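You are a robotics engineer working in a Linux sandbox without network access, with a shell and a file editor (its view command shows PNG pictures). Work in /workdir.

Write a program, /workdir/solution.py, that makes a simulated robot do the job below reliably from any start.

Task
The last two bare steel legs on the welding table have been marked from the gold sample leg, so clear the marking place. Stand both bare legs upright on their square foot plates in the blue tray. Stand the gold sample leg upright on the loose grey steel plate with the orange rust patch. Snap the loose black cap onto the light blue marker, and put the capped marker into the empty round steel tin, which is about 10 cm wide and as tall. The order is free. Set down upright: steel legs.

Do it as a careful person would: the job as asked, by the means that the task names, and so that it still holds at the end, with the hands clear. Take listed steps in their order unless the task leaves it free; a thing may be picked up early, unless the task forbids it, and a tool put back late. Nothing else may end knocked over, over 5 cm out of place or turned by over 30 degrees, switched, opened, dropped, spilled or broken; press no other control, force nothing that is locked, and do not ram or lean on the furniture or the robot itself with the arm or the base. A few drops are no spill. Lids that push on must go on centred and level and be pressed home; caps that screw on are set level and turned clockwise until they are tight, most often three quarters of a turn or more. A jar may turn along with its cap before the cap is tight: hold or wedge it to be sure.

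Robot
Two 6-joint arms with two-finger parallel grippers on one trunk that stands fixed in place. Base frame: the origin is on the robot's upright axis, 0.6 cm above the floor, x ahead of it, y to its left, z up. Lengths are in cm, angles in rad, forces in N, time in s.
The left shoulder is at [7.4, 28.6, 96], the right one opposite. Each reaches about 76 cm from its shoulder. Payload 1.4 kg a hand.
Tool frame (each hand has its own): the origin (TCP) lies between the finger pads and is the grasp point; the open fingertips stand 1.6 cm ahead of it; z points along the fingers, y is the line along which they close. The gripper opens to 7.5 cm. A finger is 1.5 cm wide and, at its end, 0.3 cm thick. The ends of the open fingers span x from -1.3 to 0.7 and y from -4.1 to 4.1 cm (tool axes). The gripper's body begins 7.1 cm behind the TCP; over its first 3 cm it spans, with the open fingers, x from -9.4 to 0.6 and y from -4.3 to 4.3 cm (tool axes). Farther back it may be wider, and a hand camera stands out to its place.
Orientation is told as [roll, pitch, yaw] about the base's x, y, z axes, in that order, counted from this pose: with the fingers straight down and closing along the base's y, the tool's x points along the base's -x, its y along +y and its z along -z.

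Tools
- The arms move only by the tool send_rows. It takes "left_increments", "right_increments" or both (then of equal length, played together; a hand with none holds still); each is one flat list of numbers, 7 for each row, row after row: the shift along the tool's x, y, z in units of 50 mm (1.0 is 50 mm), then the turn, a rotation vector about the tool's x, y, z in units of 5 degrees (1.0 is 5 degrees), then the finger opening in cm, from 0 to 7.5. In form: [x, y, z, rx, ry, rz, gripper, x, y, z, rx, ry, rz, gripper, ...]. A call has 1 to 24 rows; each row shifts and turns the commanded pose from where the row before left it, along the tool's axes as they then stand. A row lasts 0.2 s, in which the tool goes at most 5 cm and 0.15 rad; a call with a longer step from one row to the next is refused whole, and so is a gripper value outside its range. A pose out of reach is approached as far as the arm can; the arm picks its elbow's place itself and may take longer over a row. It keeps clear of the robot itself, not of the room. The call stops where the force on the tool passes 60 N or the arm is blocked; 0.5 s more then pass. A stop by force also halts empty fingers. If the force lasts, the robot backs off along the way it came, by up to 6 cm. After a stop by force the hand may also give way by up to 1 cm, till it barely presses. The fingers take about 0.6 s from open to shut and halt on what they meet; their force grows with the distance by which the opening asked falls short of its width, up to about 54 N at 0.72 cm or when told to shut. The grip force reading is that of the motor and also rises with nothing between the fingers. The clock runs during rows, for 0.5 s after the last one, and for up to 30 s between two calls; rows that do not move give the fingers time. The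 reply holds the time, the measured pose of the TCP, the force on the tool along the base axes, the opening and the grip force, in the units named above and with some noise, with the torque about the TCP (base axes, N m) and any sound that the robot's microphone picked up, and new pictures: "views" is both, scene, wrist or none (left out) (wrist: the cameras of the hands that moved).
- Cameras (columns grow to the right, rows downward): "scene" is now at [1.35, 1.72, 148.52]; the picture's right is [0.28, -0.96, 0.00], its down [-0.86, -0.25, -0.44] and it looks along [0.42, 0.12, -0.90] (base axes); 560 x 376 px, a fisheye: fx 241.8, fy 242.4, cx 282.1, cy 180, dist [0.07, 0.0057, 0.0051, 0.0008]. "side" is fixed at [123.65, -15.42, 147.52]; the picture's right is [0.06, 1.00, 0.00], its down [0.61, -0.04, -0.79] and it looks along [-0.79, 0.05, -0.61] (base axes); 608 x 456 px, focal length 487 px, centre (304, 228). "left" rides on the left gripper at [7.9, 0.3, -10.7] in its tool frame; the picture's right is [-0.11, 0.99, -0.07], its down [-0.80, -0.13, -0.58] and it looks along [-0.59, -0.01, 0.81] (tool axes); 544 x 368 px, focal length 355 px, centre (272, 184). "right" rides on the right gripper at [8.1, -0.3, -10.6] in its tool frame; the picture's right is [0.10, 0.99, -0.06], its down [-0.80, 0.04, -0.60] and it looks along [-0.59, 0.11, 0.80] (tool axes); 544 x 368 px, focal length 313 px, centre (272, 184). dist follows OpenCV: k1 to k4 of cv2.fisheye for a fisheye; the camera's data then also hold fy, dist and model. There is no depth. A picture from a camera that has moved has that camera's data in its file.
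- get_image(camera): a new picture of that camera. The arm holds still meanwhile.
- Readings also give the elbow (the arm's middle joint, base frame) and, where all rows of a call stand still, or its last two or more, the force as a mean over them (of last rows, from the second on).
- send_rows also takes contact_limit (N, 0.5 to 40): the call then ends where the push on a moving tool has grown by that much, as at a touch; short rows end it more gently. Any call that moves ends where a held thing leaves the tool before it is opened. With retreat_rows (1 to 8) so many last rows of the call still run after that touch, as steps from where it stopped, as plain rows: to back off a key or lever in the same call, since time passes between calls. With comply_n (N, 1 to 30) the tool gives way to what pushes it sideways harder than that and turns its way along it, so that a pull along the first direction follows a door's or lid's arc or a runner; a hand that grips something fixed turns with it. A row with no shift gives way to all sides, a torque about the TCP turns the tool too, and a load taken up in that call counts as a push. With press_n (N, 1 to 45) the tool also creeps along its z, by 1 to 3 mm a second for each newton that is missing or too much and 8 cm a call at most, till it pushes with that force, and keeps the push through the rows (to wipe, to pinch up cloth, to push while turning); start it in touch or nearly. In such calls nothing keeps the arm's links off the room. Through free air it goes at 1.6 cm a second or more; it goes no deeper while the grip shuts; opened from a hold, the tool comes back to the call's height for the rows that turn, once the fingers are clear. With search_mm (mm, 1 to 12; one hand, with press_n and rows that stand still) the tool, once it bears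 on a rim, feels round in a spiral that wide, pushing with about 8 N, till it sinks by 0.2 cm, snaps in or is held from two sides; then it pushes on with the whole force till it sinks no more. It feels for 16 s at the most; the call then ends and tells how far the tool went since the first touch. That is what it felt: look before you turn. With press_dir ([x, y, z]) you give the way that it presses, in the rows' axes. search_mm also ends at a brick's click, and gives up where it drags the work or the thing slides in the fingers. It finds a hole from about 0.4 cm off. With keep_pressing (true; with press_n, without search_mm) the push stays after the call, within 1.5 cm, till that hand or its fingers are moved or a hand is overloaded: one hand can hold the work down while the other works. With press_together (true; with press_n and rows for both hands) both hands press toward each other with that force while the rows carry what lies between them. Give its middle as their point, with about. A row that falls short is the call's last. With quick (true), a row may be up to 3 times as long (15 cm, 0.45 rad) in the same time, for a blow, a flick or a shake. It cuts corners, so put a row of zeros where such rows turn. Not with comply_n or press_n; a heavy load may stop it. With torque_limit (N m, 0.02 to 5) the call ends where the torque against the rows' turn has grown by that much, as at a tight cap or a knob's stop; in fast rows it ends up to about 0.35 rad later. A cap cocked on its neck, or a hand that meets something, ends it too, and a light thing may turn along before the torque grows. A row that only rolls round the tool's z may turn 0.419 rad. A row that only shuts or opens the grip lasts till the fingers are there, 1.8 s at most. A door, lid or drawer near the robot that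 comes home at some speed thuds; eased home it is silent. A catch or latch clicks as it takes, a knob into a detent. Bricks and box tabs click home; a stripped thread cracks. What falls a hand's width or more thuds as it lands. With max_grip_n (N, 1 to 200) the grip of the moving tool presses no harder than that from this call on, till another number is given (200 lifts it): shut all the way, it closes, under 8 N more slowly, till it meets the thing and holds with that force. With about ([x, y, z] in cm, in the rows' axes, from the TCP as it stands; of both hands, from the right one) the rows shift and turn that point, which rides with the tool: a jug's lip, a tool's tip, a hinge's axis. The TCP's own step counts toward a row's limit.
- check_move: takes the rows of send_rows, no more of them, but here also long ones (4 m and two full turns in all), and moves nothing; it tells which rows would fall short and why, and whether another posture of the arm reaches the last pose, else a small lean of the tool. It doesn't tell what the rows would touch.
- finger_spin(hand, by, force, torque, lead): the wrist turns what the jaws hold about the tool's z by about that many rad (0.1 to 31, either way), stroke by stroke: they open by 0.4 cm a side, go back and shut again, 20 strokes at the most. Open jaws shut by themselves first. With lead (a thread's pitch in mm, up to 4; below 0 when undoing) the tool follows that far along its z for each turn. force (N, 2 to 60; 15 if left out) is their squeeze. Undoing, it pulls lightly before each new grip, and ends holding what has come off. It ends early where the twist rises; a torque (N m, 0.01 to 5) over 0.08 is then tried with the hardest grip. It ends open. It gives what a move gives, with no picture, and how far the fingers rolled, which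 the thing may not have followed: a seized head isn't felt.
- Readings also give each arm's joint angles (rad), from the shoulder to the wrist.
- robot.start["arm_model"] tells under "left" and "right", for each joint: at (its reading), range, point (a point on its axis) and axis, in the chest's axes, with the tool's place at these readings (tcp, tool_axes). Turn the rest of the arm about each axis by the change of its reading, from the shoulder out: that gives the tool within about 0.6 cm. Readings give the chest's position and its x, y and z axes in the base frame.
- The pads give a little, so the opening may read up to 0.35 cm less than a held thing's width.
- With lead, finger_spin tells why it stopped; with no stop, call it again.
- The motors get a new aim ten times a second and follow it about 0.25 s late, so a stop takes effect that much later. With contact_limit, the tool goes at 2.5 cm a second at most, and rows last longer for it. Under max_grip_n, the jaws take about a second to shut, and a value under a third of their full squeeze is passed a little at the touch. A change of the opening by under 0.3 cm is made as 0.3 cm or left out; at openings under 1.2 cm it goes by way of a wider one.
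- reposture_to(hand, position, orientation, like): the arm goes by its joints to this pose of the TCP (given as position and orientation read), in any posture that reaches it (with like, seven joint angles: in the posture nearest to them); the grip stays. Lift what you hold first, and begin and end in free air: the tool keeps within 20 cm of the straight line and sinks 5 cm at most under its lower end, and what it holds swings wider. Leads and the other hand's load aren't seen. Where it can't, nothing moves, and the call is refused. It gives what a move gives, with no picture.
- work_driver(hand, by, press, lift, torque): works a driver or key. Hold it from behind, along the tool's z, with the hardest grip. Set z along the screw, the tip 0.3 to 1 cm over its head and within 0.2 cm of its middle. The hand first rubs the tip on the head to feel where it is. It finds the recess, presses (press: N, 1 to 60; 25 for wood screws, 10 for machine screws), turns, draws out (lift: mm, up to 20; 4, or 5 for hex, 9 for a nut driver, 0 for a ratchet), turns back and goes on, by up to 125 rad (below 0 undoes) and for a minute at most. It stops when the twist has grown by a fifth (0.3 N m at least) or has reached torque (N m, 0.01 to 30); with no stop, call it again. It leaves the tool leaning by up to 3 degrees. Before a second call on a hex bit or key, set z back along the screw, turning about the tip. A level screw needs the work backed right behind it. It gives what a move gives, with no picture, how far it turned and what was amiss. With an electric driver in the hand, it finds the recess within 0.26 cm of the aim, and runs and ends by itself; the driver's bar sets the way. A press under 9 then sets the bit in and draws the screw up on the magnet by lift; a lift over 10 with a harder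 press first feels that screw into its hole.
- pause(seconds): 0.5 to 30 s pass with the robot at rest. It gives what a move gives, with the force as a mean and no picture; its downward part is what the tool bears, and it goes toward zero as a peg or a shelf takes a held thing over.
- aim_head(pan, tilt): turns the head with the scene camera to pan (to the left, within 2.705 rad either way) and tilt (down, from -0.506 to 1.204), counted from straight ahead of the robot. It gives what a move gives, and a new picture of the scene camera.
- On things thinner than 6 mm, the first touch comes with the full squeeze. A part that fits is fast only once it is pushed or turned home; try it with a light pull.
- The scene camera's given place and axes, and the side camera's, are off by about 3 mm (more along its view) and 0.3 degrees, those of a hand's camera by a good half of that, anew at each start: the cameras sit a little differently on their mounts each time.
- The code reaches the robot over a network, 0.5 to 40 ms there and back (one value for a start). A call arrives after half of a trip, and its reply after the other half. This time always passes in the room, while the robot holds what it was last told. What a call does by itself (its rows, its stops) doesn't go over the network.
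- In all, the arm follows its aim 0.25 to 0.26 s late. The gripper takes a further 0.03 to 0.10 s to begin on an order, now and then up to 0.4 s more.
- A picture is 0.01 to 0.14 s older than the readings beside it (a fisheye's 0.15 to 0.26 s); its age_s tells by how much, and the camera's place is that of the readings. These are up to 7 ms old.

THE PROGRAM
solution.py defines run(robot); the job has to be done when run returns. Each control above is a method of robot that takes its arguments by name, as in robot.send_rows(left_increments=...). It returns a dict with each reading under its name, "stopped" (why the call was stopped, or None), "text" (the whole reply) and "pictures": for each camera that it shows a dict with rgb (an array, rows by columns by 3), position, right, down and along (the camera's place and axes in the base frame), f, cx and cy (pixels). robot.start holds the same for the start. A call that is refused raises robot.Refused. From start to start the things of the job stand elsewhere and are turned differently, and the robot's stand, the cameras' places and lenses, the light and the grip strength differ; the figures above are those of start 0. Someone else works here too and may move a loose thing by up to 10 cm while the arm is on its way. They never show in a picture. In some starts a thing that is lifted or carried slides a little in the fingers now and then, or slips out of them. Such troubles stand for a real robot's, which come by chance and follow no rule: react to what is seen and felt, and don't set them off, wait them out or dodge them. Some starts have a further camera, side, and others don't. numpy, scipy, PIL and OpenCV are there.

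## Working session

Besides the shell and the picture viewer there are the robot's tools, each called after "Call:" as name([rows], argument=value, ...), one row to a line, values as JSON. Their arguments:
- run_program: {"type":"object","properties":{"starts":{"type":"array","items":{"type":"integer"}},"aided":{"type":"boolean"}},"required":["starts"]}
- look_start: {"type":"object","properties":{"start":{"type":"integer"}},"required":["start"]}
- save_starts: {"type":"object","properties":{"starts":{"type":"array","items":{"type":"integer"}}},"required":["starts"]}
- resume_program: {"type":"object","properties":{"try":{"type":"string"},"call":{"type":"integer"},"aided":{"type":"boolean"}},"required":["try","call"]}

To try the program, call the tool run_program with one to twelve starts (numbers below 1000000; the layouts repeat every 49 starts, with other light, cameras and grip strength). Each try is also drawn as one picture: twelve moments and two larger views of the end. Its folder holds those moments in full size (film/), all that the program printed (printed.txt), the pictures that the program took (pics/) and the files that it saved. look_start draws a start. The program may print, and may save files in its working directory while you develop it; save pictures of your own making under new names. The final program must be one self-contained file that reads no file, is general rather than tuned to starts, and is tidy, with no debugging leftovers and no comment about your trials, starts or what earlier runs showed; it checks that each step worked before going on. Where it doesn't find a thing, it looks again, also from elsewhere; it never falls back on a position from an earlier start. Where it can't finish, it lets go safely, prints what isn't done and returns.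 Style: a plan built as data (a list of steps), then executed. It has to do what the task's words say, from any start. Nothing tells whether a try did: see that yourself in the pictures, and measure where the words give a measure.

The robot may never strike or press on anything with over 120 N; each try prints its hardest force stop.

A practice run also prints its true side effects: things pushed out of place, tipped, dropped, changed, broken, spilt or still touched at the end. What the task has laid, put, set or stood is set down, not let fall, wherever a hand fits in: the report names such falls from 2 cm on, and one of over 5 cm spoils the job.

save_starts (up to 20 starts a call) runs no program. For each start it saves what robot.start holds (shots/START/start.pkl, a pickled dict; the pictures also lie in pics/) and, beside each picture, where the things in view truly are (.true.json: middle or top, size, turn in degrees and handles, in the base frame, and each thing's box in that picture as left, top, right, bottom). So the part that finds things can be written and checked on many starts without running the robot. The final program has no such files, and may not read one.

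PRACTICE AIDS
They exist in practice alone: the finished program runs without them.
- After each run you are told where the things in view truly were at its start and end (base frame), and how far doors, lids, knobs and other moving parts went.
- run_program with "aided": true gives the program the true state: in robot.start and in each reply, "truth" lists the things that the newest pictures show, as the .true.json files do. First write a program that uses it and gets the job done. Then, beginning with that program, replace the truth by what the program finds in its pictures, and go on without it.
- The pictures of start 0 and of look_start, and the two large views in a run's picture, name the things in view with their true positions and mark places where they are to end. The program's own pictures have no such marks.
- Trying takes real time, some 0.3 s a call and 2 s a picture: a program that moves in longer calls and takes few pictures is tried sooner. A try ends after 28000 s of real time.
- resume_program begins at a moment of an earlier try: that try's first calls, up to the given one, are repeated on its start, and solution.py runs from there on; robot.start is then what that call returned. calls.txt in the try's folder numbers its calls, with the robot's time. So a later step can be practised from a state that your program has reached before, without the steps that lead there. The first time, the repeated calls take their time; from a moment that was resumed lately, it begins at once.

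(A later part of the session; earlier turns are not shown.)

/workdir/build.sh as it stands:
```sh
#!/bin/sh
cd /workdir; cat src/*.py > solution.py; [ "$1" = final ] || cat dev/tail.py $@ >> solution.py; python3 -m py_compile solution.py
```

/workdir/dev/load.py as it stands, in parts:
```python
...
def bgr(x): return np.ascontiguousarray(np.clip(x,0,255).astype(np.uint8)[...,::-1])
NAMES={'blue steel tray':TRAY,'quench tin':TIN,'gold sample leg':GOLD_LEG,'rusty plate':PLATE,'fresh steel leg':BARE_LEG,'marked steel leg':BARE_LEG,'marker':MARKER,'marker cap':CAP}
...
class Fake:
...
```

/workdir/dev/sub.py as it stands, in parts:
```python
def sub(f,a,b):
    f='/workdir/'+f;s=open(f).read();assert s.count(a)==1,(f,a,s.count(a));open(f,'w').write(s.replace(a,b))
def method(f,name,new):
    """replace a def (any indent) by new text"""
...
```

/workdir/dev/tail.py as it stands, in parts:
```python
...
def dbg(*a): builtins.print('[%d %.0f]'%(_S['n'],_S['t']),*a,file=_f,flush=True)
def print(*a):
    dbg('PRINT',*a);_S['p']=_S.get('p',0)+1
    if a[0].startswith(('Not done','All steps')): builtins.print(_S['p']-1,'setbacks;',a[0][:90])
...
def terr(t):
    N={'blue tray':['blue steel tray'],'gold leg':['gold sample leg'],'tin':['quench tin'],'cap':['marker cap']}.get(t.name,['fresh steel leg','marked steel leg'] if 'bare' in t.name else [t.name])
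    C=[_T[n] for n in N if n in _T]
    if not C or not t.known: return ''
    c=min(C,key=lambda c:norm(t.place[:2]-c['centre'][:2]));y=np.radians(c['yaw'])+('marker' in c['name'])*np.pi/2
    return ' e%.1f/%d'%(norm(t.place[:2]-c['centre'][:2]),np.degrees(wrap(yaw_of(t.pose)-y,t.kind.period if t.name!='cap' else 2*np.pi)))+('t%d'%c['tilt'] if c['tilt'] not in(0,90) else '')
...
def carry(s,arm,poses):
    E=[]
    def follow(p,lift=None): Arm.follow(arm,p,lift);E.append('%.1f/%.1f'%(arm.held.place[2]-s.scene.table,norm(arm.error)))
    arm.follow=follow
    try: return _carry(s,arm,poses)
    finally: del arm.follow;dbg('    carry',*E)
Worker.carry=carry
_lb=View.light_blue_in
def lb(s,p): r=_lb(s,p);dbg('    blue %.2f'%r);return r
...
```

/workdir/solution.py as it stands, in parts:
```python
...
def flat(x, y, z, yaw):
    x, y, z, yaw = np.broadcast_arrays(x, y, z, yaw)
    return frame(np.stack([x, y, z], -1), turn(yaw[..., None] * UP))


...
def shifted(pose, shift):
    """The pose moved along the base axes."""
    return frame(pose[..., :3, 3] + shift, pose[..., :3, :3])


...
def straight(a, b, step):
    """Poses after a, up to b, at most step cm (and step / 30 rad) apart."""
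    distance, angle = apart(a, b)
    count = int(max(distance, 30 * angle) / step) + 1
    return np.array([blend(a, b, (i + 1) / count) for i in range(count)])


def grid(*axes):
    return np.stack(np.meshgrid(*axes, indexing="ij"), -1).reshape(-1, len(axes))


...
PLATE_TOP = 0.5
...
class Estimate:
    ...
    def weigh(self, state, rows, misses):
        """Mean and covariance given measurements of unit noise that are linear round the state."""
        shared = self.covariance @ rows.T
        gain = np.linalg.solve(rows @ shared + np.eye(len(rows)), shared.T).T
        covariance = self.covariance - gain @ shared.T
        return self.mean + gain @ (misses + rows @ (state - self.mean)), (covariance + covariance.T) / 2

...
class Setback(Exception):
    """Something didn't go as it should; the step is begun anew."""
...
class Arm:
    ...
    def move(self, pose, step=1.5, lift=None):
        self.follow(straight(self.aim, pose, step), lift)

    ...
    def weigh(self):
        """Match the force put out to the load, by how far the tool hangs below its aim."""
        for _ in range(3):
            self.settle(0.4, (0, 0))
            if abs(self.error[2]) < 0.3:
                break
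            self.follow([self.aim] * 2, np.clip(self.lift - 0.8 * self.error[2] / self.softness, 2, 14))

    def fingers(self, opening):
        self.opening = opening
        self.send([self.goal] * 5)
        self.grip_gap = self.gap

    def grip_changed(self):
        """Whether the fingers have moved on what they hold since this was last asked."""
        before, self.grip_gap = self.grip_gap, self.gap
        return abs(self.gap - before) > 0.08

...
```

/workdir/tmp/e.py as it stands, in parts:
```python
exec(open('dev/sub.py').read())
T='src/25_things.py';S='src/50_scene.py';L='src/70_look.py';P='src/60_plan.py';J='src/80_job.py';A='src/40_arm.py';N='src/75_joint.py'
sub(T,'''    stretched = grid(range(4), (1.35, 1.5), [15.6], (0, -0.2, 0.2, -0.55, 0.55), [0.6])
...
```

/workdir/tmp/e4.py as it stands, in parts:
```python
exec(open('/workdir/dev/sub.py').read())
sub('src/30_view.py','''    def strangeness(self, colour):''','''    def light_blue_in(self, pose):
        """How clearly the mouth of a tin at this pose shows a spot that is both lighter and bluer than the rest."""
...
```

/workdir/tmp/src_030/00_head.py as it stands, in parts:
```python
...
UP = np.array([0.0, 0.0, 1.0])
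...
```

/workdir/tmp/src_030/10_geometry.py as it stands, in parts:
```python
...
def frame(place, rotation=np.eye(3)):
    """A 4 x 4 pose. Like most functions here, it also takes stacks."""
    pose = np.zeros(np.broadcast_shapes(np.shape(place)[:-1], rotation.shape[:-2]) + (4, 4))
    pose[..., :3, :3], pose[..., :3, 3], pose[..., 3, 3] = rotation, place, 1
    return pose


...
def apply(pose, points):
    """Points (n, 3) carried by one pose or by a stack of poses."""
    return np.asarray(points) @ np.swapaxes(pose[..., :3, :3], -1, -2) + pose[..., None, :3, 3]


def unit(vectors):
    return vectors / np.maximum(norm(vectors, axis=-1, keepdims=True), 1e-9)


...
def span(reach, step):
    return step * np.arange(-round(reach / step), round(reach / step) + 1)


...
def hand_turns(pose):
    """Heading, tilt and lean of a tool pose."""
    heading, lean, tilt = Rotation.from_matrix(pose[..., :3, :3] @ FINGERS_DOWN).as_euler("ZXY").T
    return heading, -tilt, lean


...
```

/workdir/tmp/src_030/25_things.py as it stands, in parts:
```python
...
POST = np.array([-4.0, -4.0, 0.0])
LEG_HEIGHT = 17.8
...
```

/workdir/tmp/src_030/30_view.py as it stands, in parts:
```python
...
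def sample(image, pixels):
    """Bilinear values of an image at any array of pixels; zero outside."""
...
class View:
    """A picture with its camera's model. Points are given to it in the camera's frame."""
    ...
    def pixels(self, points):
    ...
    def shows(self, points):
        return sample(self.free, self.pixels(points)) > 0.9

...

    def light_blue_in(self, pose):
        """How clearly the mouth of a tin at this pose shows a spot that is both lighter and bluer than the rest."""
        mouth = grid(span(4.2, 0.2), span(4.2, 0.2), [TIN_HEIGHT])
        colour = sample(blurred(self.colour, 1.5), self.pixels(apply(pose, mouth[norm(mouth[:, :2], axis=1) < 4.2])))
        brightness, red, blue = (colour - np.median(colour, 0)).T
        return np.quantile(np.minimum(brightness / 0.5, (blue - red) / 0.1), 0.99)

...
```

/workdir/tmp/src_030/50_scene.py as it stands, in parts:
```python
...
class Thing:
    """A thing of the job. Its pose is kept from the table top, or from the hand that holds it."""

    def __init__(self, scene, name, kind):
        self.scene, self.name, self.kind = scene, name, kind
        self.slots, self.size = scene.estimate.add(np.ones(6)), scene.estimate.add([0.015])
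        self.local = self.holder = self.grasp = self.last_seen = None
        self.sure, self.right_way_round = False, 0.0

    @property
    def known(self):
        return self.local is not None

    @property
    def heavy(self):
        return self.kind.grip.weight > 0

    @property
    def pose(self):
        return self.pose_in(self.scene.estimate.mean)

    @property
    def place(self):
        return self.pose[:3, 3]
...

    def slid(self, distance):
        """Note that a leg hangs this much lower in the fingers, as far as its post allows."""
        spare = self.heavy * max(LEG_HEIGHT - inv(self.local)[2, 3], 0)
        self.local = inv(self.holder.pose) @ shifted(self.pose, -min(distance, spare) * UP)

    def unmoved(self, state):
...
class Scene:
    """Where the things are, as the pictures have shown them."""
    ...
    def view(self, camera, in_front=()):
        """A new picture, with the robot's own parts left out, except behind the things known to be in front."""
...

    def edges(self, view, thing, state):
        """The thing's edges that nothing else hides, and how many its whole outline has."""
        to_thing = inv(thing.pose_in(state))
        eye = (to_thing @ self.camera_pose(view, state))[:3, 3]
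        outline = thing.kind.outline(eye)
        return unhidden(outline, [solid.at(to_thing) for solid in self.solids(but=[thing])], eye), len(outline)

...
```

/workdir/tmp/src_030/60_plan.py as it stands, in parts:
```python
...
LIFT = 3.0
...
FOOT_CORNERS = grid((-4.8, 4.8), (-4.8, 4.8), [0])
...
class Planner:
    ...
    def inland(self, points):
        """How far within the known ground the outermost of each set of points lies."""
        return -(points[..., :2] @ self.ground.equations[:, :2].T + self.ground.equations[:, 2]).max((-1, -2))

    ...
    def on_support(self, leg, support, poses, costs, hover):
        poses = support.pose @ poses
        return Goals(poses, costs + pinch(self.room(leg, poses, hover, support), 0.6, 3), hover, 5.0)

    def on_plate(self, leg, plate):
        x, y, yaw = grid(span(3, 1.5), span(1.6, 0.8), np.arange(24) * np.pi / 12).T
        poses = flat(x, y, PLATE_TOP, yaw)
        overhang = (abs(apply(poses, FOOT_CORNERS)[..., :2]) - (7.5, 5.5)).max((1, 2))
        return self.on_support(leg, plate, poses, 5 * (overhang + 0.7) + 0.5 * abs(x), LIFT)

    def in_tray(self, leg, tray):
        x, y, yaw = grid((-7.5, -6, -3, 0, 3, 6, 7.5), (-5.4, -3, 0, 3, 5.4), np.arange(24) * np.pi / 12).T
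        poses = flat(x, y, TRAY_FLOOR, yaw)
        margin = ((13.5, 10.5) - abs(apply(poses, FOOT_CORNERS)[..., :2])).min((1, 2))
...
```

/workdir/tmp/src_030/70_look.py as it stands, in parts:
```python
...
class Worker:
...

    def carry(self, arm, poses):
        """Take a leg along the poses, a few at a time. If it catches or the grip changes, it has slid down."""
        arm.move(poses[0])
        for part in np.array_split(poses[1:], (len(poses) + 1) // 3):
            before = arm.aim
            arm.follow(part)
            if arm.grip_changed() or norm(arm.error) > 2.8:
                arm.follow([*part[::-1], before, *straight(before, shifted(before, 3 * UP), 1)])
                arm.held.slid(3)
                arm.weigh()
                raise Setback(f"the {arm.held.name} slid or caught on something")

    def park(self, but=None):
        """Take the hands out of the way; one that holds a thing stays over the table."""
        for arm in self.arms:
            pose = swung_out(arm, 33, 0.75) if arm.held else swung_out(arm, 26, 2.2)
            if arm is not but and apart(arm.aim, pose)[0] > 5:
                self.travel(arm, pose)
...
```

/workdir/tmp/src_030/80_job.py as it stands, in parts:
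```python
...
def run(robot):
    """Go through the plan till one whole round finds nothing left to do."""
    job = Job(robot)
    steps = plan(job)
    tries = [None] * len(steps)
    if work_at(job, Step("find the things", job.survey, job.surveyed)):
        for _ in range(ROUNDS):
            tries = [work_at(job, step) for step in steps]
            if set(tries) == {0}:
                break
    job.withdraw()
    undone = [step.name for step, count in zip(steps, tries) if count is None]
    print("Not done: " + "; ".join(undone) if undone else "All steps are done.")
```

View /workdir/tmp/m.jpg

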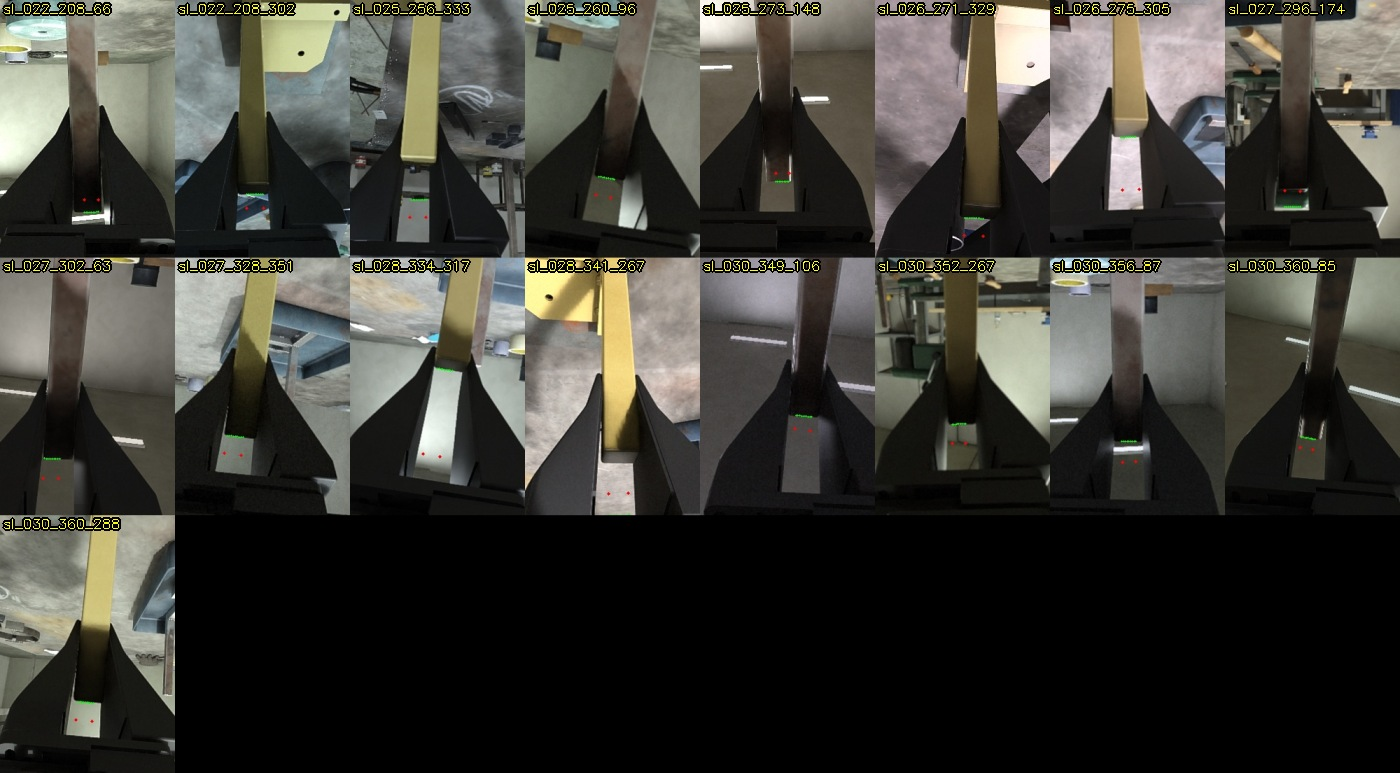

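```bash
cd /workdir && export OPENBLAS_NUM_THREADS=1; python3 - <<'E'
exec(open('dev/sub.py').read())
sub('src/30_view.py','''    def light_blue_in(''','''    def post_end(self, pose):
        """How high up the post of a leg at this pose seems to end: at the first clear edge across it."""
        heights = LEG_HEIGHT + np.arange(-5.5, 0.8, 0.04)
        across = np.outer(span(0.4, 0.1), unit(np.cross(inv(pose)[:3, 3] - POST, UP)))
        strip = sample(self.vivid, self.pixels(apply(pose, POST + heights[:, None, None] * UP + across)))
        slopes = np.median(ndimage.gaussian_filter1d(strip, 1.2, 0, order=1), 1)
        clear = norm(slopes, axis=1) + 0.7 * slopes[:, 0]
        return heights[np.argmax((clear > 0.18) | (heights > LEG_HEIGHT))]

    def light_blue_in(''')
E
cat > dev/t_slide.py <<'E'
exec(open('/workdir/dev/load.py').read())
D=pickle.load(open('tmp/held.pkl','rb'))
O=[]
for x in D:
    F=Fake(x['start']);sc=Scene(F,NAMES);rgb=x['reading']['pictures'][x['side']];v=View(x['side'],rgb)
    pose=inv(sc.arms[x['side']].camera)@inv(x['grasp'])
    a=LEG_HEIGHT-v.post_end(pose);b=LEG_HEIGHT-v.post_end(pose@frame(1.5*UP))-1.5
    O.append((x['slide'],a,b,float(hand_turns(x['grasp'])[1]),x['grasp'][2,3]))
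    im=bgr(rgb['rgb'])
    for h,c in((a,(0,255,0)),(0,(0,0,255))): cv2.circle(im,tuple(int(a) for a in v.pixels(apply(pose,[POST+(LEG_HEIGHT-h)*UP]))[0].clip(-99,999).round()),3,c,-1)
    cv2.imwrite('tmp/sl_%s.jpg'%x['tag'],im[:,150:400])
    if a>1.1 or b<-1.2 or x['slide']>1.9: print(x['tag'],np.array(O[-1]))
O=np.array(O);print(np.quantile(O[:,2],[.01,.05,.25,.5,.75,.95]))
E
python3 dev/t_slide.py | tee tmp/o.txt | tail -50;  python3 dev/viz.py 8 0.7 $(grep ^0 tmp/o.txt | head -24 | awk '{print "tmp/sl_"$1".jpg"}')
```

```text
025_256_333 [ 2.83  2.18  2.28  0.6  13.8 ]
025_273_148 [-0.01 -0.02 -1.52  1.5  13.8 ]
026_275_305 [ 2.18  2.46  2.48  0.3  13.8 ]
027_299_371 [ 0.53 -0.02 -1.52  0.3  13.8 ]
028_334_317 [ 4.31  4.18 -1.52  0.9  13.8 ]
028_341_267 [ 1.54  1.46  1.44  0.3  13.8 ]
030_349_106 [ 2.02  0.3   0.32  1.5  15.6 ]
[-1.52 -0.92 -0.36 -0.12  0.12  0.74]
```

View /workdir/tmp/m.jpg

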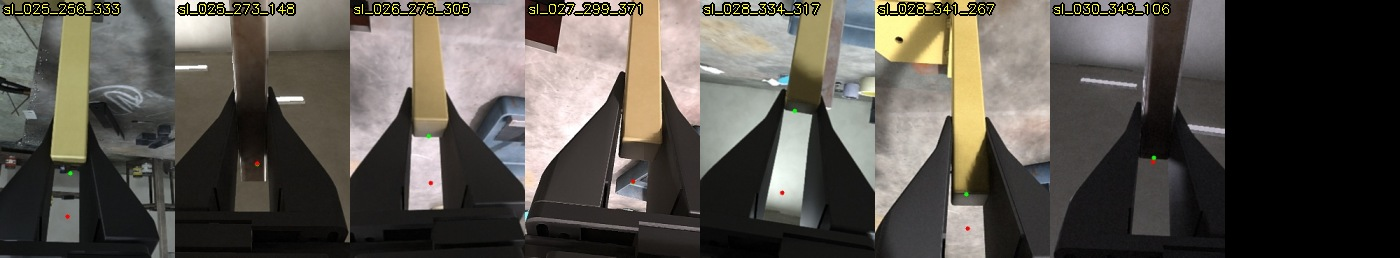

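```bash
cd /workdir && export OPENBLAS_NUM_THREADS=1; python3 - <<'E'
exec(open('dev/sub.py').read())
sub('src/30_view.py','np.arange(-5.5, 0.8, 0.04)','np.arange(-5.5, 0.1, 0.04)')
method('src/50_scene.py','slid','''
    def slid(self, distance):
        """Note that a leg hangs this much lower in the fingers, as far as its post allows."""
        self.local = inv(self.holder.pose) @ shifted(self.pose, -min(distance, self.spare) * UP)
''')
sub('src/50_scene.py','''    @property
    def pose(self):''','''    @property
    def spare(self):
        """How far the post of a held leg stands out over the fingers."""
        return self.heavy * max(LEG_HEIGHT - inv(self.local)[2, 3], 0)

    @property
    def pose(self):''')
sub('src/50_scene.py','''    def edges(self, view, thing, state):''','''    def slide_of(self, leg):
        """How much lower than thought a leg hangs in the fingers, as a new picture shows."""
        end = self.view(leg.holder.side).post_end(inv(leg.holder.camera) @ leg.local)
        return min(LEG_HEIGHT - end, leg.spare)

    def edges(self, view, thing, state):''')
method('src/70_look.py','carry','''
    def carry(self, arm, poses):
        """Take a leg along the poses, a few at a time, and watch whether it slides down in the fingers.
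        If it catches on something or the grip changes, it has slid as well."""
        for part in (straight(arm.aim, poses[0], 1.5), *np.array_split(poses[1:], (len(poses) + 1) // 3)):
            before = arm.aim
            arm.follow(part)
            caught = arm.grip_changed() or norm(arm.error) > 2.8
            if caught:
                arm.follow([*part[::-1], before])
            slide = 3 if caught else self.scene.slide_of(arm.held)
            if slide > 1.2:
                arm.move(shifted(arm.aim, slide * UP), 1)
                arm.held.slid(slide)
                arm.weigh()
                raise Setback(f"the {arm.held.name} slid or caught on something")
''')
method('src/60_plan.py','on_plate','''
    def on_plate(self, leg, plate):
        """The plate may jut out over the table's edge, so the leg's weight is kept over known ground."""
        x, y, yaw = grid(span(3, 1.5), span(1.6, 0.8), np.arange(24) * np.pi / 12).T
        poses = flat(x, y, PLATE_TOP, yaw)
        overhang = (abs(apply(poses, FOOT_CORNERS)[..., :2]) - (7.5, 5.5)).max((1, 2))
        outboard = np.maximum(1 - self.inland(apply(plate.pose @ poses, [leg.kind.grip.balance])), 0)
        return self.on_support(leg, plate, poses, 5 * (overhang + 0.7) + 0.5 * abs(x) + 2 * outboard, LIFT)
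''')
sub('src/80_job.py','if set(tries) == {0}:','if not any(tries):')
sub('src/80_job.py','till one whole round finds nothing left to do."""','till one whole round finds nothing more that it can do."""')
sub('dev/tail.py','_lb=View.light_blue_in','''_so=Scene.slide_of
def so(s,leg):
    r=_so(s,leg);_S.setdefault('SL',[]).append('%.1f'%r)
    if r>1.2: dbg('SLIDE %.1f'%r,terr(leg));cv2.imwrite('slide%03d.jpg'%_S['n'],np.asarray(_S['view'].rgb,np.uint8)[:,150:400,::-1])
    return r
Scene.slide_of=so
_lb=View.light_blue_in''')
sub('dev/tail.py',"dbg('    carry',*E)","dbg('    carry',*E,'|',*_S.pop('SL',[]))")
E
sed -i 's/FOLLOWS\\|TRUE/SLIDE\\|FOLLOWS False/; s/\\|HEARD//; s/\\|blue //' dev/c.sh; cat dev/c.sh; ./build.sh final; python3 dev/lint.py; awk 'length>120' solution.py; ./build.sh; grep -l "left the tool\|slid\|didn't come down" runs/02[2-8]*/out.txt runs/030*/out.txt | sed 's/runs.//; s/.out.txt//' | tr '\n' ' '
```

```text
for d in /workdir/runs/$1_start*; do echo == ${d##*_}; grep "SLIDE\|FOLLOWS False\|PRINT\|STOP\|SHORT\|Error" $d/out.txt | grep -v ": dry\|check\|seek\|locate\|> " | sed 's/  */ /g; s/snap the cap onto the marker//; s/put the capped marker into the tin/STOW/; s/TRUE //; s/ [0-9]*\]/]/; s/est-true/e/; s/stand the //' | cut -c1-120; done
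unused def run
blank runs [] trailing 0
025_start256 025_start260 026_start256 026_start271 027_start296 027_start299 027_start328 028_start321 028_start334 030_start343 030_start356 030_start359 
```

Call:
run_program(starts=[411,256,260,271,275,296,299,328,334,341,302,404], aided=true)

```text
start 411: the program ran to its end; ended at 938 s after 411 calls; force stops 0; side effects: none; picture: runs/034_start411/film.png
truly, at the start (base frame, cm): fresh steel leg middle [56.7, -23.6, 80.3], turned 68.0 degrees; blue steel tray top [65.2, 1.8, 71.6], turned -86.0 degrees; marked steel leg middle [58.5, 40.3, 80.3], turned -43.0 degrees; gold sample leg middle [77.3, -21.9, 80.3], turned 11.0 degrees; rusty plate middle [28.4, -21.6, 71.6], turned 1.0 degrees; marker middle [44.1, -4.5, 72.0], turned -104.0 degrees; quench tin middle [34.2, 10.8, 76.4], turned -27.0 degrees; marker cap middle [37.1, 1.9, 72.1], turned -93.0 degrees; tape scrap middle [46.4, -62.7, 71.6], its own corners [[44.8, -61.3, 71.4], [45.8, -64.7, 71.9], [48.1, -64.1, 71.9], [47.1, -60.7, 71.4]], 100% lying open
truly, at the end (base frame, cm): fresh steel leg middle [62.4, -4.5, 80.7], turned 94.0 degrees; blue steel tray top [65.2, 1.8, 71.6], turned -86.0 degrees; marked steel leg middle [61.3, 7.5, 80.7], turned -86.0 degrees; gold sample leg middle [28.7, -21.3, 80.8], turned 91.0 degrees; rusty plate middle [28.4, -21.6, 71.6], turned 1.0 degrees; marker middle [34.7, 11.6, 78.1], turned 30.0 degrees; quench tin middle [34.2, 10.8, 76.4], turned -27.0 degrees
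truly, parts that move: drill switch turns from 0 (shut) to 90 (open) degrees: 0 at the start, 0 to 0 on the way, 0 at the end; torch trigger slides from 0 (shut) to 5 (open) mm: -0 at the start, -0 to -0 on the way, -0 at the end; drill chuck turns from 0 (shut) to 360 (open) degrees: 0 at the start, 0 to 0 on the way, 0 at the end; drill feed lever turns from 0 (shut) to 150 (open) degrees: -0 at the start, -0 to -0 on the way, -0 at the end
0 setbacks; All steps are done.

start 256: the program ran to its end; ended at 873 s after 404 calls; force stops 0; side effects: none; picture: runs/034_start256/film.png
truly, at the start (base frame, cm): fresh steel leg middle [27.2, -58.4, 80.8], turned -125.0 degrees; blue steel tray top [55.1, -50.1, 72.2], turned -136.0 degrees; marked steel leg middle [74.3, -20.7, 80.8], turned -32.0 degrees; gold sample leg middle [34.8, -83.5, 80.8], turned -127.0 degrees; rusty plate middle [13.9, -49.8, 72.2], turned 47.0 degrees; marker middle [26.1, -37.4, 72.6], turned -132.0 degrees; quench tin middle [37.6, -11.1, 76.9], turned 14.0 degrees; marker cap middle [29.3, -24.1, 72.6], turned -142.0 degrees; blue steel tray middle [55.1, -50.1, 73.9], turned -136.0 degrees
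truly, at the end (base frame, cm): fresh steel leg middle [51.4, -54.5, 81.2], turned -45.0 degrees; blue steel tray top [55.1, -50.1, 72.2], turned -136.0 degrees; marked steel leg middle [61.9, -48.2, 81.2], turned -46.0 degrees; gold sample leg middle [12.9, -50.8, 81.3], turned 137.0 degrees; rusty plate middle [13.9, -49.9, 72.2], turned 47.0 degrees; marker middle [36.9, -10.3, 78.6], turned 93.0 degrees; quench tin middle [37.6, -11.0, 76.9], turned 14.0 degrees; tape scrap middle [-13.0, -73.8, 72.1], its own corners [[-13.1, -71.6, 71.9], [-15.0, -74.6, 72.4], [-13.0, -75.9, 72.4], [-11.1, -72.9, 71.9]], 100% lying open; slotted angle iron middle [-0.8, -86.8, 73.2], turned -108.0 degrees
truly, parts that move: drill feed lever turns from 0 (shut) to 150 (open) degrees: -0 at the start, -0 to -0 on the way, -0 at the end; drill switch turns from 0 (shut) to 90 (open) degrees: 0 at the start, 0 to 0 on the way, 0 at the end; drill chuck turns from 0 (shut) to 360 (open) degrees: 0 at the start, 0 to 0 on the way, 0 at the end; drill quill slides from 0 (shut) to 53 (open) mm: -0 at the start, -0 to -0 on the way, -0 at the end
1 setbacks; All steps are done.

start 260: the program ran to its end; ended at 982 s after 423 calls; force stops 0; side effects: none; picture: runs/034_start260/film.png
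truly, at the start (base frame, cm): fresh steel leg middle [50.9, -20.6, 81.8], turned 54.0 degrees; blue steel tray top [66.1, 10.9, 73.2], turned 118.0 degrees; marked steel leg middle [41.4, 36.7, 81.8], turned -174.0 degrees; gold sample leg middle [79.9, -23.0, 81.8], turned -80.0 degrees; rusty plate middle [24.7, -21.4, 73.2], turned -89.0 degrees; marker middle [38.9, -2.7, 73.6], turned -68.0 degrees; quench tin middle [35.5, 18.3, 77.9], turned -11.0 degrees; marker cap middle [29.4, 3.4, 73.7], turned -85.0 degrees; tape scrap middle [47.3, -59.4, 73.1], its own corners [[45.5, -58.2, 73.0], [46.9, -61.5, 73.4], [49.1, -60.5, 73.4], [47.6, -57.2, 73.0]], 100% lying open
truly, at the end (base frame, cm): fresh steel leg middle [66.3, 4.2, 82.2], turned 28.0 degrees; blue steel tray top [66.1, 10.9, 73.2], turned 118.0 degrees; marked steel leg middle [60.2, 14.5, 82.2], turned -151.0 degrees; gold sample leg middle [25.1, -21.4, 82.3], turned -90.0 degrees; rusty plate middle [24.7, -21.4, 73.2], turned -89.0 degrees; marker middle [36.5, 18.6, 79.6], turned 85.0 degrees; quench tin middle [35.5, 18.3, 77.9], turned -11.0 degrees
truly, parts that move: drill switch turns from 0 (shut) to 90 (open) degrees: 0 at the start, 0 to 0 on the way, 0 at the end; drill chuck turns from 0 (shut) to 360 (open) degrees: 0 at the start, 0 to 0 on the way, 0 at the end; drill feed lever turns from 0 (shut) to 150 (open) degrees: -0 at the start, -0 to -0 on the way, -0 at the end; torch trigger slides from 0 (shut) to 5 (open) mm: -0 at the start, -0 to -0 on the way, -0 at the end
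0 setbacks; All steps are done.

start 271: the program ran to its end; ended at 1527 s after 694 calls; force stops 0; side effects: none; picture: runs/034_start271/film.png
truly, at the start (base frame, cm): fresh steel leg middle [55.5, -17.5, 81.4], turned -138.0 degrees; blue steel tray top [64.9, 11.5, 72.7], turned 81.0 degrees; marked steel leg middle [45.3, 39.5, 81.4], turned -121.0 degrees; gold sample leg middle [81.1, -19.1, 81.4], turned -2.0 degrees; rusty plate middle [28.3, -14.9, 72.7], turned -71.0 degrees; marker middle [41.2, 0.6, 73.1], turned -92.0 degrees; quench tin middle [23.2, 21.3, 77.5], turned 97.0 degrees; marker cap middle [33.0, 5.1, 73.2], turned -84.0 degrees; tape scrap middle [52.7, -57.1, 72.6], its own corners [[50.8, -56.0, 72.5], [52.4, -59.2, 72.9], [54.5, -58.2, 72.9], [53.0, -55.0, 72.5]], 100% lying open
truly, at the end (base frame, cm): fresh steel leg middle [67.4, 4.5, 81.8], turned -99.0 degrees; blue steel tray top [64.9, 11.5, 72.7], turned 81.0 degrees; marked steel leg middle [63.1, 17.8, 81.8], turned -99.0 degrees; gold sample leg middle [28.3, -15.1, 81.9], turned 109.0 degrees; rusty plate middle [28.3, -14.9, 72.7], turned -71.0 degrees; marker middle [22.8, 20.1, 79.1], turned -78.0 degrees; quench tin middle [23.5, 20.9, 77.5], turned 97.0 degrees
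truly, parts that move: drill switch turns from 0 (shut) to 90 (open) degrees: 0 at the start, 0 to 0 on the way, 0 at the end; torch trigger slides from 0 (shut) to 5 (open) mm: -0 at the start, -0 to -0 on the way, -0 at the end; drill chuck turns from 0 (shut) to 360 (open) degrees: 0 at the start, 0 to 0 on the way, 0 at the end
4 setbacks; All steps are done.

start 275: the program ran to its end; ended at 892 s after 411 calls; force stops 0; side effects: none; picture: runs/034_start275/film.png
truly, at the start (base frame, cm): fresh steel leg middle [57.1, -26.6, 81.2], turned -93.0 degrees; blue steel tray top [68.8, 1.2, 72.6], turned -87.0 degrees; marked steel leg middle [52.9, 27.2, 81.2], turned -45.0 degrees; gold sample leg middle [72.9, -25.3, 81.2], turned 126.0 degrees; rusty plate middle [37.4, -26.6, 72.6], turned 10.0 degrees; marker middle [44.9, -7.1, 73.0], turned -72.0 degrees; quench tin middle [29.8, 9.1, 77.3], turned -71.0 degrees; marker cap middle [34.6, -1.9, 73.0], turned -83.0 degrees
truly, at the end (base frame, cm): fresh steel leg middle [69.3, -4.6, 81.6], turned -86.0 degrees; blue steel tray top [68.8, 1.2, 72.6], turned -87.0 degrees; marked steel leg middle [65.4, 7.1, 81.6], turned -87.0 degrees; gold sample leg middle [37.5, -26.5, 81.7], turned 100.0 degrees; rusty plate middle [37.4, -26.6, 72.6], turned 10.0 degrees; marker middle [28.6, 7.2, 79.6], turned -94.0 degrees; quench tin middle [29.8, 9.1, 77.3], turned -71.0 degrees
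truly, parts that move: drill switch turns from 0 (shut) to 90 (open) degrees: 0 at the start, 0 to 0 on the way, 0 at the end; drill chuck turns from 0 (shut) to 360 (open) degrees: 0 at the start, 0 to 0 on the way, 0 at the end; torch trigger slides from 0 (shut) to 5 (open) mm: -0 at the start, -0 to -0 on the way, -0 at the end; drill feed lever turns from 0 (shut) to 150 (open) degrees: -0 at the start, -0 to -0 on the way, -0 at the end; drill quill slides from 0 (shut) to 53 (open) mm: -0 at the start, -0 to -0 on the way, -0 at the end
3 setbacks; All steps are done.

start 296: the program ran to its end; ended at 832 s after 383 calls; force stops 0; side effects: none; picture: runs/034_start296/film.png
truly, at the start (base frame, cm): fresh steel leg middle [51.8, -31.6, 81.0], turned -105.0 degrees; blue steel tray top [67.6, -3.3, 72.4], turned -90.0 degrees; marked steel leg middle [52.3, 37.5, 81.0], turned 53.0 degrees; gold sample leg middle [70.4, -25.3, 81.0], turned 2.0 degrees; rusty plate middle [30.1, -22.2, 72.4], turned 60.0 degrees; marker middle [38.5, -6.2, 72.8], turned -105.0 degrees; quench tin middle [27.0, 13.7, 77.1], turned 128.0 degrees; marker cap middle [32.5, 0.3, 72.8], turned -94.0 degrees; tape scrap middle [41.1, -64.5, 72.3], its own corners [[39.5, -63.1, 72.2], [40.4, -66.5, 72.6], [42.7, -65.8, 72.6], [41.8, -62.4, 72.2]], 100% lying open
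truly, at the end (base frame, cm): fresh steel leg middle [67.5, -9.2, 81.4], turned 90.0 degrees; blue steel tray top [67.6, -3.3, 72.4], turned -90.0 degrees; marked steel leg middle [65.1, 2.1, 81.4], turned 1.0 degrees; gold sample leg middle [29.9, -22.5, 81.5], turned 61.0 degrees; rusty plate middle [30.1, -22.2, 72.4], turned 60.0 degrees; marker middle [27.0, 12.6, 78.8], turned -83.0 degrees; quench tin middle [27.0, 13.7, 77.1], turned 128.0 degrees
truly, parts that move: drill switch turns from 0 (shut) to 90 (open) degrees: 0 at the start, 0 to 0 on the way, 0 at the end; torch trigger slides from 0 (shut) to 5 (open) mm: -0 at the start, -0 to -0 on the way, -0 at the end; drill chuck turns from 0 (shut) to 360 (open) degrees: 0 at the start, 0 to 0 on the way, 0 at the end; drill quill slides from 0 (shut) to 53 (open) mm: -0 at the start, -0 to -0 on the way, -0 at the end; drill feed lever turns from 0 (shut) to 150 (open) degrees: -0 at the start, -0 to -0 on the way, -0 at the end
0 setbacks; All steps are done.

start 299: the program ran to its end; ended at 991 s after 447 calls; force stops 0; side effects: none; picture: runs/034_start299/film.png
truly, at the start (base frame, cm): fresh steel leg middle [43.3, -22.3, 81.5], turned -168.0 degrees; blue steel tray top [71.9, -0.1, 72.9], turned 170.0 degrees; marked steel leg middle [59.6, 29.7, 81.5], turned -57.0 degrees; gold sample leg middle [79.4, -26.9, 81.5], turned -11.0 degrees; rusty plate middle [27.6, -23.6, 72.9], turned 12.0 degrees; marker middle [45.2, -7.7, 73.3], turned -107.0 degrees; quench tin middle [35.6, 12.7, 77.6], turned 74.0 degrees; marker cap middle [36.5, 1.7, 73.4], turned -91.0 degrees; tape scrap middle [48.0, -62.5, 72.8], its own corners [[46.3, -61.2, 72.7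], [47.4, -64.6, 73.1], [49.7, -63.8, 73.1], [48.6, -60.5, 72.7]], 100% lying open
truly, at the end (base frame, cm): fresh steel leg middle [78.2, -3.9, 81.9], turned -99.0 degrees; blue steel tray top [71.9, -0.1, 72.9], turned 170.0 degrees; marked steel leg middle [67.0, 3.7, 81.9], turned -99.0 degrees; gold sample leg middle [26.9, -23.9, 82.0], turned 102.0 degrees; rusty plate middle [27.6, -23.6, 72.9], turned 12.0 degrees; marker middle [35.0, 10.7, 79.9], turned -86.0 degrees; quench tin middle [35.6, 12.7, 77.6], turned 74.0 degrees
truly, parts that move: torch trigger slides from 0 (shut) to 5 (open) mm: -0 at the start, -0 to -0 on the way, -0 at the end; drill switch turns from 0 (shut) to 90 (open) degrees: 0 at the start, 0 to 0 on the way, 0 at the end; drill feed lever turns from 0 (shut) to 150 (open) degrees: -0 at the start, -0 to -0 on the way, -0 at the end; drill chuck turns from 0 (shut) to 360 (open) degrees: 0 at the start, 0 to 0 on the way, 0 at the end; drill quill slides from 0 (shut) to 53 (open) mm: -0 at the start, -0 to -0 on the way, -0 at the end
2 setbacks; All steps are done.

start 328: the program ran to its end; ended at 987 s after 450 calls; force stops 0; side effects: none; picture: runs/034_start328/film.png
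truly, at the start (base frame, cm): fresh steel leg middle [61.5, -28.8, 81.7], turned 132.0 degrees; blue steel tray top [68.2, -2.0, 73.1], turned 10.0 degrees; marked steel leg middle [50.7, 30.6, 81.7], turned 119.0 degrees; gold sample leg middle [77.0, -33.6, 81.7], turned -130.0 degrees; rusty plate middle [41.7, -24.8, 73.1], turned -72.0 degrees; marker middle [44.5, -10.2, 73.5], turned -80.0 degrees; quench tin middle [32.7, 16.9, 77.8], turned 74.0 degrees; marker cap middle [36.4, -4.7, 73.5], turned -85.0 degrees
truly, at the end (base frame, cm): fresh steel leg middle [62.1, -3.1, 82.1], turned -170.0 degrees; blue steel tray top [68.2, -2.0, 73.1], turned 10.0 degrees; marked steel leg middle [74.4, -0.9, 82.1], turned 11.0 degrees; gold sample leg middle [41.7, -24.7, 82.2], turned -71.0 degrees; rusty plate middle [41.7, -24.8, 73.1], turned -72.0 degrees; marker middle [33.3, 17.6, 79.5], turned 55.0 degrees; quench tin middle [32.7, 16.9, 77.8], turned 74.0 degrees
truly, parts that move: drill switch turns from 0 (shut) to 90 (open) degrees: 0 at the start, 0 to 0 on the way, 0 at the end; drill chuck turns from 0 (shut) to 360 (open) degrees: 0 at the start, 0 to 0 on the way, 0 at the end; drill quill slides from 0 (shut) to 53 (open) mm: -0 at the start, -0 to -0 on the way, -0 at the end; drill feed lever turns from 0 (shut) to 150 (open) degrees: -0 at the start, -0 to -0 on the way, -0 at the end; torch trigger slides from 0 (shut) to 5 (open) mm: -0 at the start, -0 to -0 on the way, -0 at the end
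3 setbacks; All steps are done.

start 334: the program ran to its end; ended at 807 s after 361 calls; force stops 0; side effects: none; picture: runs/034_start334/film.png
truly, at the start (base frame, cm): fresh steel leg middle [50.0, -26.1, 80.7], turned -33.0 degrees; blue steel tray top [65.0, -7.0, 72.0], turned 72.0 degrees; marked steel leg middle [50.6, 31.8, 80.7], turned -139.0 degrees; gold sample leg middle [64.9, -32.1, 80.7], turned -126.0 degrees; rusty plate middle [32.4, -16.4, 72.0], turned 74.0 degrees; marker middle [38.9, -3.1, 72.4], turned -93.0 degrees; quench tin middle [37.3, 26.8, 76.8], turned 104.0 degrees; marker cap middle [32.9, 3.9, 72.5], turned -94.0 degrees; tape scrap middle [40.9, -60.9, 71.9], its own corners [[39.3, -59.5, 71.8], [40.3, -62.9, 72.3], [42.6, -62.2, 72.3], [41.6, -58.8, 71.8]], 100% lying open; slotted angle iron middle [52.1, -68.1, 73.1], turned -69.0 degrees; electrode stub middle [55.8, -59.1, 72.0], turned -110.0 degrees; torch trigger middle [28.8, -67.5, 60.8], slid to -0.0 (shut 0.0, open 0.5)
truly, at the end (base frame, cm): fresh steel leg middle [60.2, -11.8, 81.1], turned -18.0 degrees; blue steel tray top [65.0, -7.0, 72.0], turned 72.0 degrees; marked steel leg middle [67.0, -1.5, 81.1], turned -109.0 degrees; gold sample leg middle [32.1, -16.7, 81.2], turned 163.0 degrees; rusty plate middle [32.4, -16.4, 72.0], turned 74.0 degrees; marker middle [37.1, 27.9, 78.5], turned 33.0 degrees; quench tin middle [37.3, 26.8, 76.8], turned 104.0 degrees
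truly, parts that move: torch trigger slides from 0 (shut) to 5 (open) mm: -0 at the start, -0 to -0 on the way, -0 at the end
0 setbacks; All steps are done.

start 341: the program ran to its end; ended at 734 s after 332 calls; force stops 0; side effects: none; picture: runs/034_start341/film.png
truly, at the start (base frame, cm): fresh steel leg middle [60.4, -26.3, 79.9], turned 26.0 degrees; blue steel tray top [66.5, 1.8, 71.3], turned -79.0 degrees; marked steel leg middle [53.0, 29.1, 79.9], turned 108.0 degrees; gold sample leg middle [53.1, -38.0, 79.9], turned -108.0 degrees; rusty plate middle [31.3, -26.3, 71.3], turned 169.0 degrees; marker middle [42.1, -8.3, 71.7], turned -75.0 degrees; quench tin middle [42.9, 11.0, 76.0], turned 102.0 degrees; marker cap middle [33.7, -1.2, 71.7], turned -95.0 degrees; tape scrap middle [41.0, -66.1, 71.2], its own corners [[39.4, -64.7, 71.1], [40.3, -68.1, 71.5], [42.6, -67.5, 71.5], [41.7, -64.1, 71.1]], 100% lying open
truly, at the end (base frame, cm): fresh steel leg middle [65.1, -4.5, 80.3], turned 12.0 degrees; blue steel tray top [66.5, 1.8, 71.3], turned -79.0 degrees; marked steel leg middle [65.5, 8.0, 80.3], turned 11.0 degrees; gold sample leg middle [31.3, -26.3, 80.4], turned -101.0 degrees; rusty plate middle [31.3, -26.3, 71.3], turned 169.0 degrees; marker middle [42.1, 10.1, 77.7], turned 35.0 degrees; quench tin middle [42.9, 11.0, 76.0], turned 102.0 degrees
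truly, parts that move: drill switch turns from 0 (shut) to 90 (open) degrees: 0 at the start, 0 to 0 on the way, 0 at the end; torch trigger slides from 0 (shut) to 5 (open) mm: -0 at the start, -0 to -0 on the way, -0 at the end; drill chuck turns from 0 (shut) to 360 (open) degrees: 0 at the start, 0 to 0 on the way, 0 at the end; drill quill slides from 0 (shut) to 53 (open) mm: -0 at the start, -0 to -0 on the way, -0 at the end; drill feed lever turns from 0 (shut) to 150 (open) degrees: -0 at the start, -0 to -0 on the way, -0 at the end
0 setbacks; All steps are done.

start 302: the program ran to its end; ended at 709 s after 343 calls; force stops 0; side effects: none; picture: runs/034_start302/film.png
truly, at the start (base frame, cm): fresh steel leg middle [59.4, -20.6, 80.2], turned -16.0 degrees; blue steel tray top [73.2, -0.7, 71.6], turned 173.0 degrees; marked steel leg middle [55.0, 36.6, 80.2], turned 118.0 degrees; gold sample leg middle [74.2, -25.8, 80.2], turned 27.0 degrees; rusty plate middle [27.9, -19.9, 71.6], turned 83.0 degrees; marker middle [42.5, -6.4, 72.0], turned -69.0 degrees; quench tin middle [37.3, 22.0, 76.3], turned 142.0 degrees; marker cap middle [36.0, 0.0, 72.0], turned -88.0 degrees; tape scrap middle [51.2, -63.5, 71.5], its own corners [[49.5, -62.3, 71.4], [50.8, -65.5, 71.8], [53.0, -64.6, 71.8], [51.7, -61.4, 71.4]], 100% lying open
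truly, at the end (base frame, cm): fresh steel leg middle [78.6, -4.1, 80.6], turned -5.0 degrees; blue steel tray top [72.6, -0.6, 71.6], turned 174.0 degrees; marked steel leg middle [67.7, 3.3, 80.6], turned 174.0 degrees; gold sample leg middle [28.2, -17.6, 80.7], turned 83.0 degrees; rusty plate middle [27.9, -19.9, 71.6], turned 83.0 degrees; marker middle [37.9, 20.1, 78.6], turned -101.0 degrees; quench tin middle [37.3, 22.0, 76.3], turned 142.0 degrees
truly, parts that move: drill switch turns from 0 (shut) to 90 (open) degrees: 0 at the start, 0 to 0 on the way, 0 at the end; torch trigger slides from 0 (shut) to 5 (open) mm: -0 at the start, -0 to -0 on the way, -0 at the end; drill chuck turns from 0 (shut) to 360 (open) degrees: 0 at the start, 0 to 0 on the way, 0 at the end; drill feed lever turns from 0 (shut) to 150 (open) degrees: -0 at the start, -0 to -0 on the way, -0 at the end
1 setbacks; All steps are done.

start 404: the program ran to its end; ended at 751 s after 348 calls; force stops 0; side effects: none; picture: runs/034_start404/film.png
truly, at the start (base frame, cm): fresh steel leg middle [50.9, -10.7, 80.8], turned 4.0 degrees; blue steel tray top [69.6, 16.7, 72.1], turned -164.0 degrees; marked steel leg middle [49.7, 55.5, 80.8], turned 54.0 degrees; gold sample leg middle [75.1, -8.5, 80.8], turned -25.0 degrees; rusty plate middle [30.6, -8.3, 72.1], turned 53.0 degrees; marker middle [41.5, 4.1, 72.5], turned -68.0 degrees; quench tin middle [38.4, 25.0, 76.9], turned -121.0 degrees; marker cap middle [34.1, 12.0, 72.6], turned -85.0 degrees; tape scrap middle [52.3, -50.7, 72.0], its own corners [[50.4, -49.6, 71.9], [51.9, -52.8, 72.3], [54.1, -51.8, 72.3], [52.6, -48.6, 71.9]], 100% lying open
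truly, at the end (base frame, cm): fresh steel leg middle [74.7, 20.8, 81.2], turned 15.0 degrees; blue steel tray top [69.6, 16.7, 72.1], turned -164.0 degrees; marked steel leg middle [63.9, 15.0, 81.2], turned 16.0 degrees; gold sample leg middle [30.2, -8.3, 81.3], turned -127.0 degrees; rusty plate middle [30.6, -8.3, 72.1], turned 53.0 degrees; marker middle [39.6, 26.2, 78.6], turned -121.0 degrees; quench tin middle [38.7, 25.4, 76.9], turned -121.0 degrees
truly, parts that move: torch trigger slides from 0 (shut) to 5 (open) mm: -0 at the start, -0 to -0 on the way, -0 at the end; drill switch turns from 0 (shut) to 90 (open) degrees: 0 at the start, 0 to 0 on the way, 0 at the end; drill chuck turns from 0 (shut) to 360 (open) degrees: 0 at the start, 0 to 0 on the way, 0 at the end; drill feed lever turns from 0 (shut) to 150 (open) degrees: -0 at the start, -0 to -0 on the way, -0 at the end
1 setbacks; All steps are done.
```

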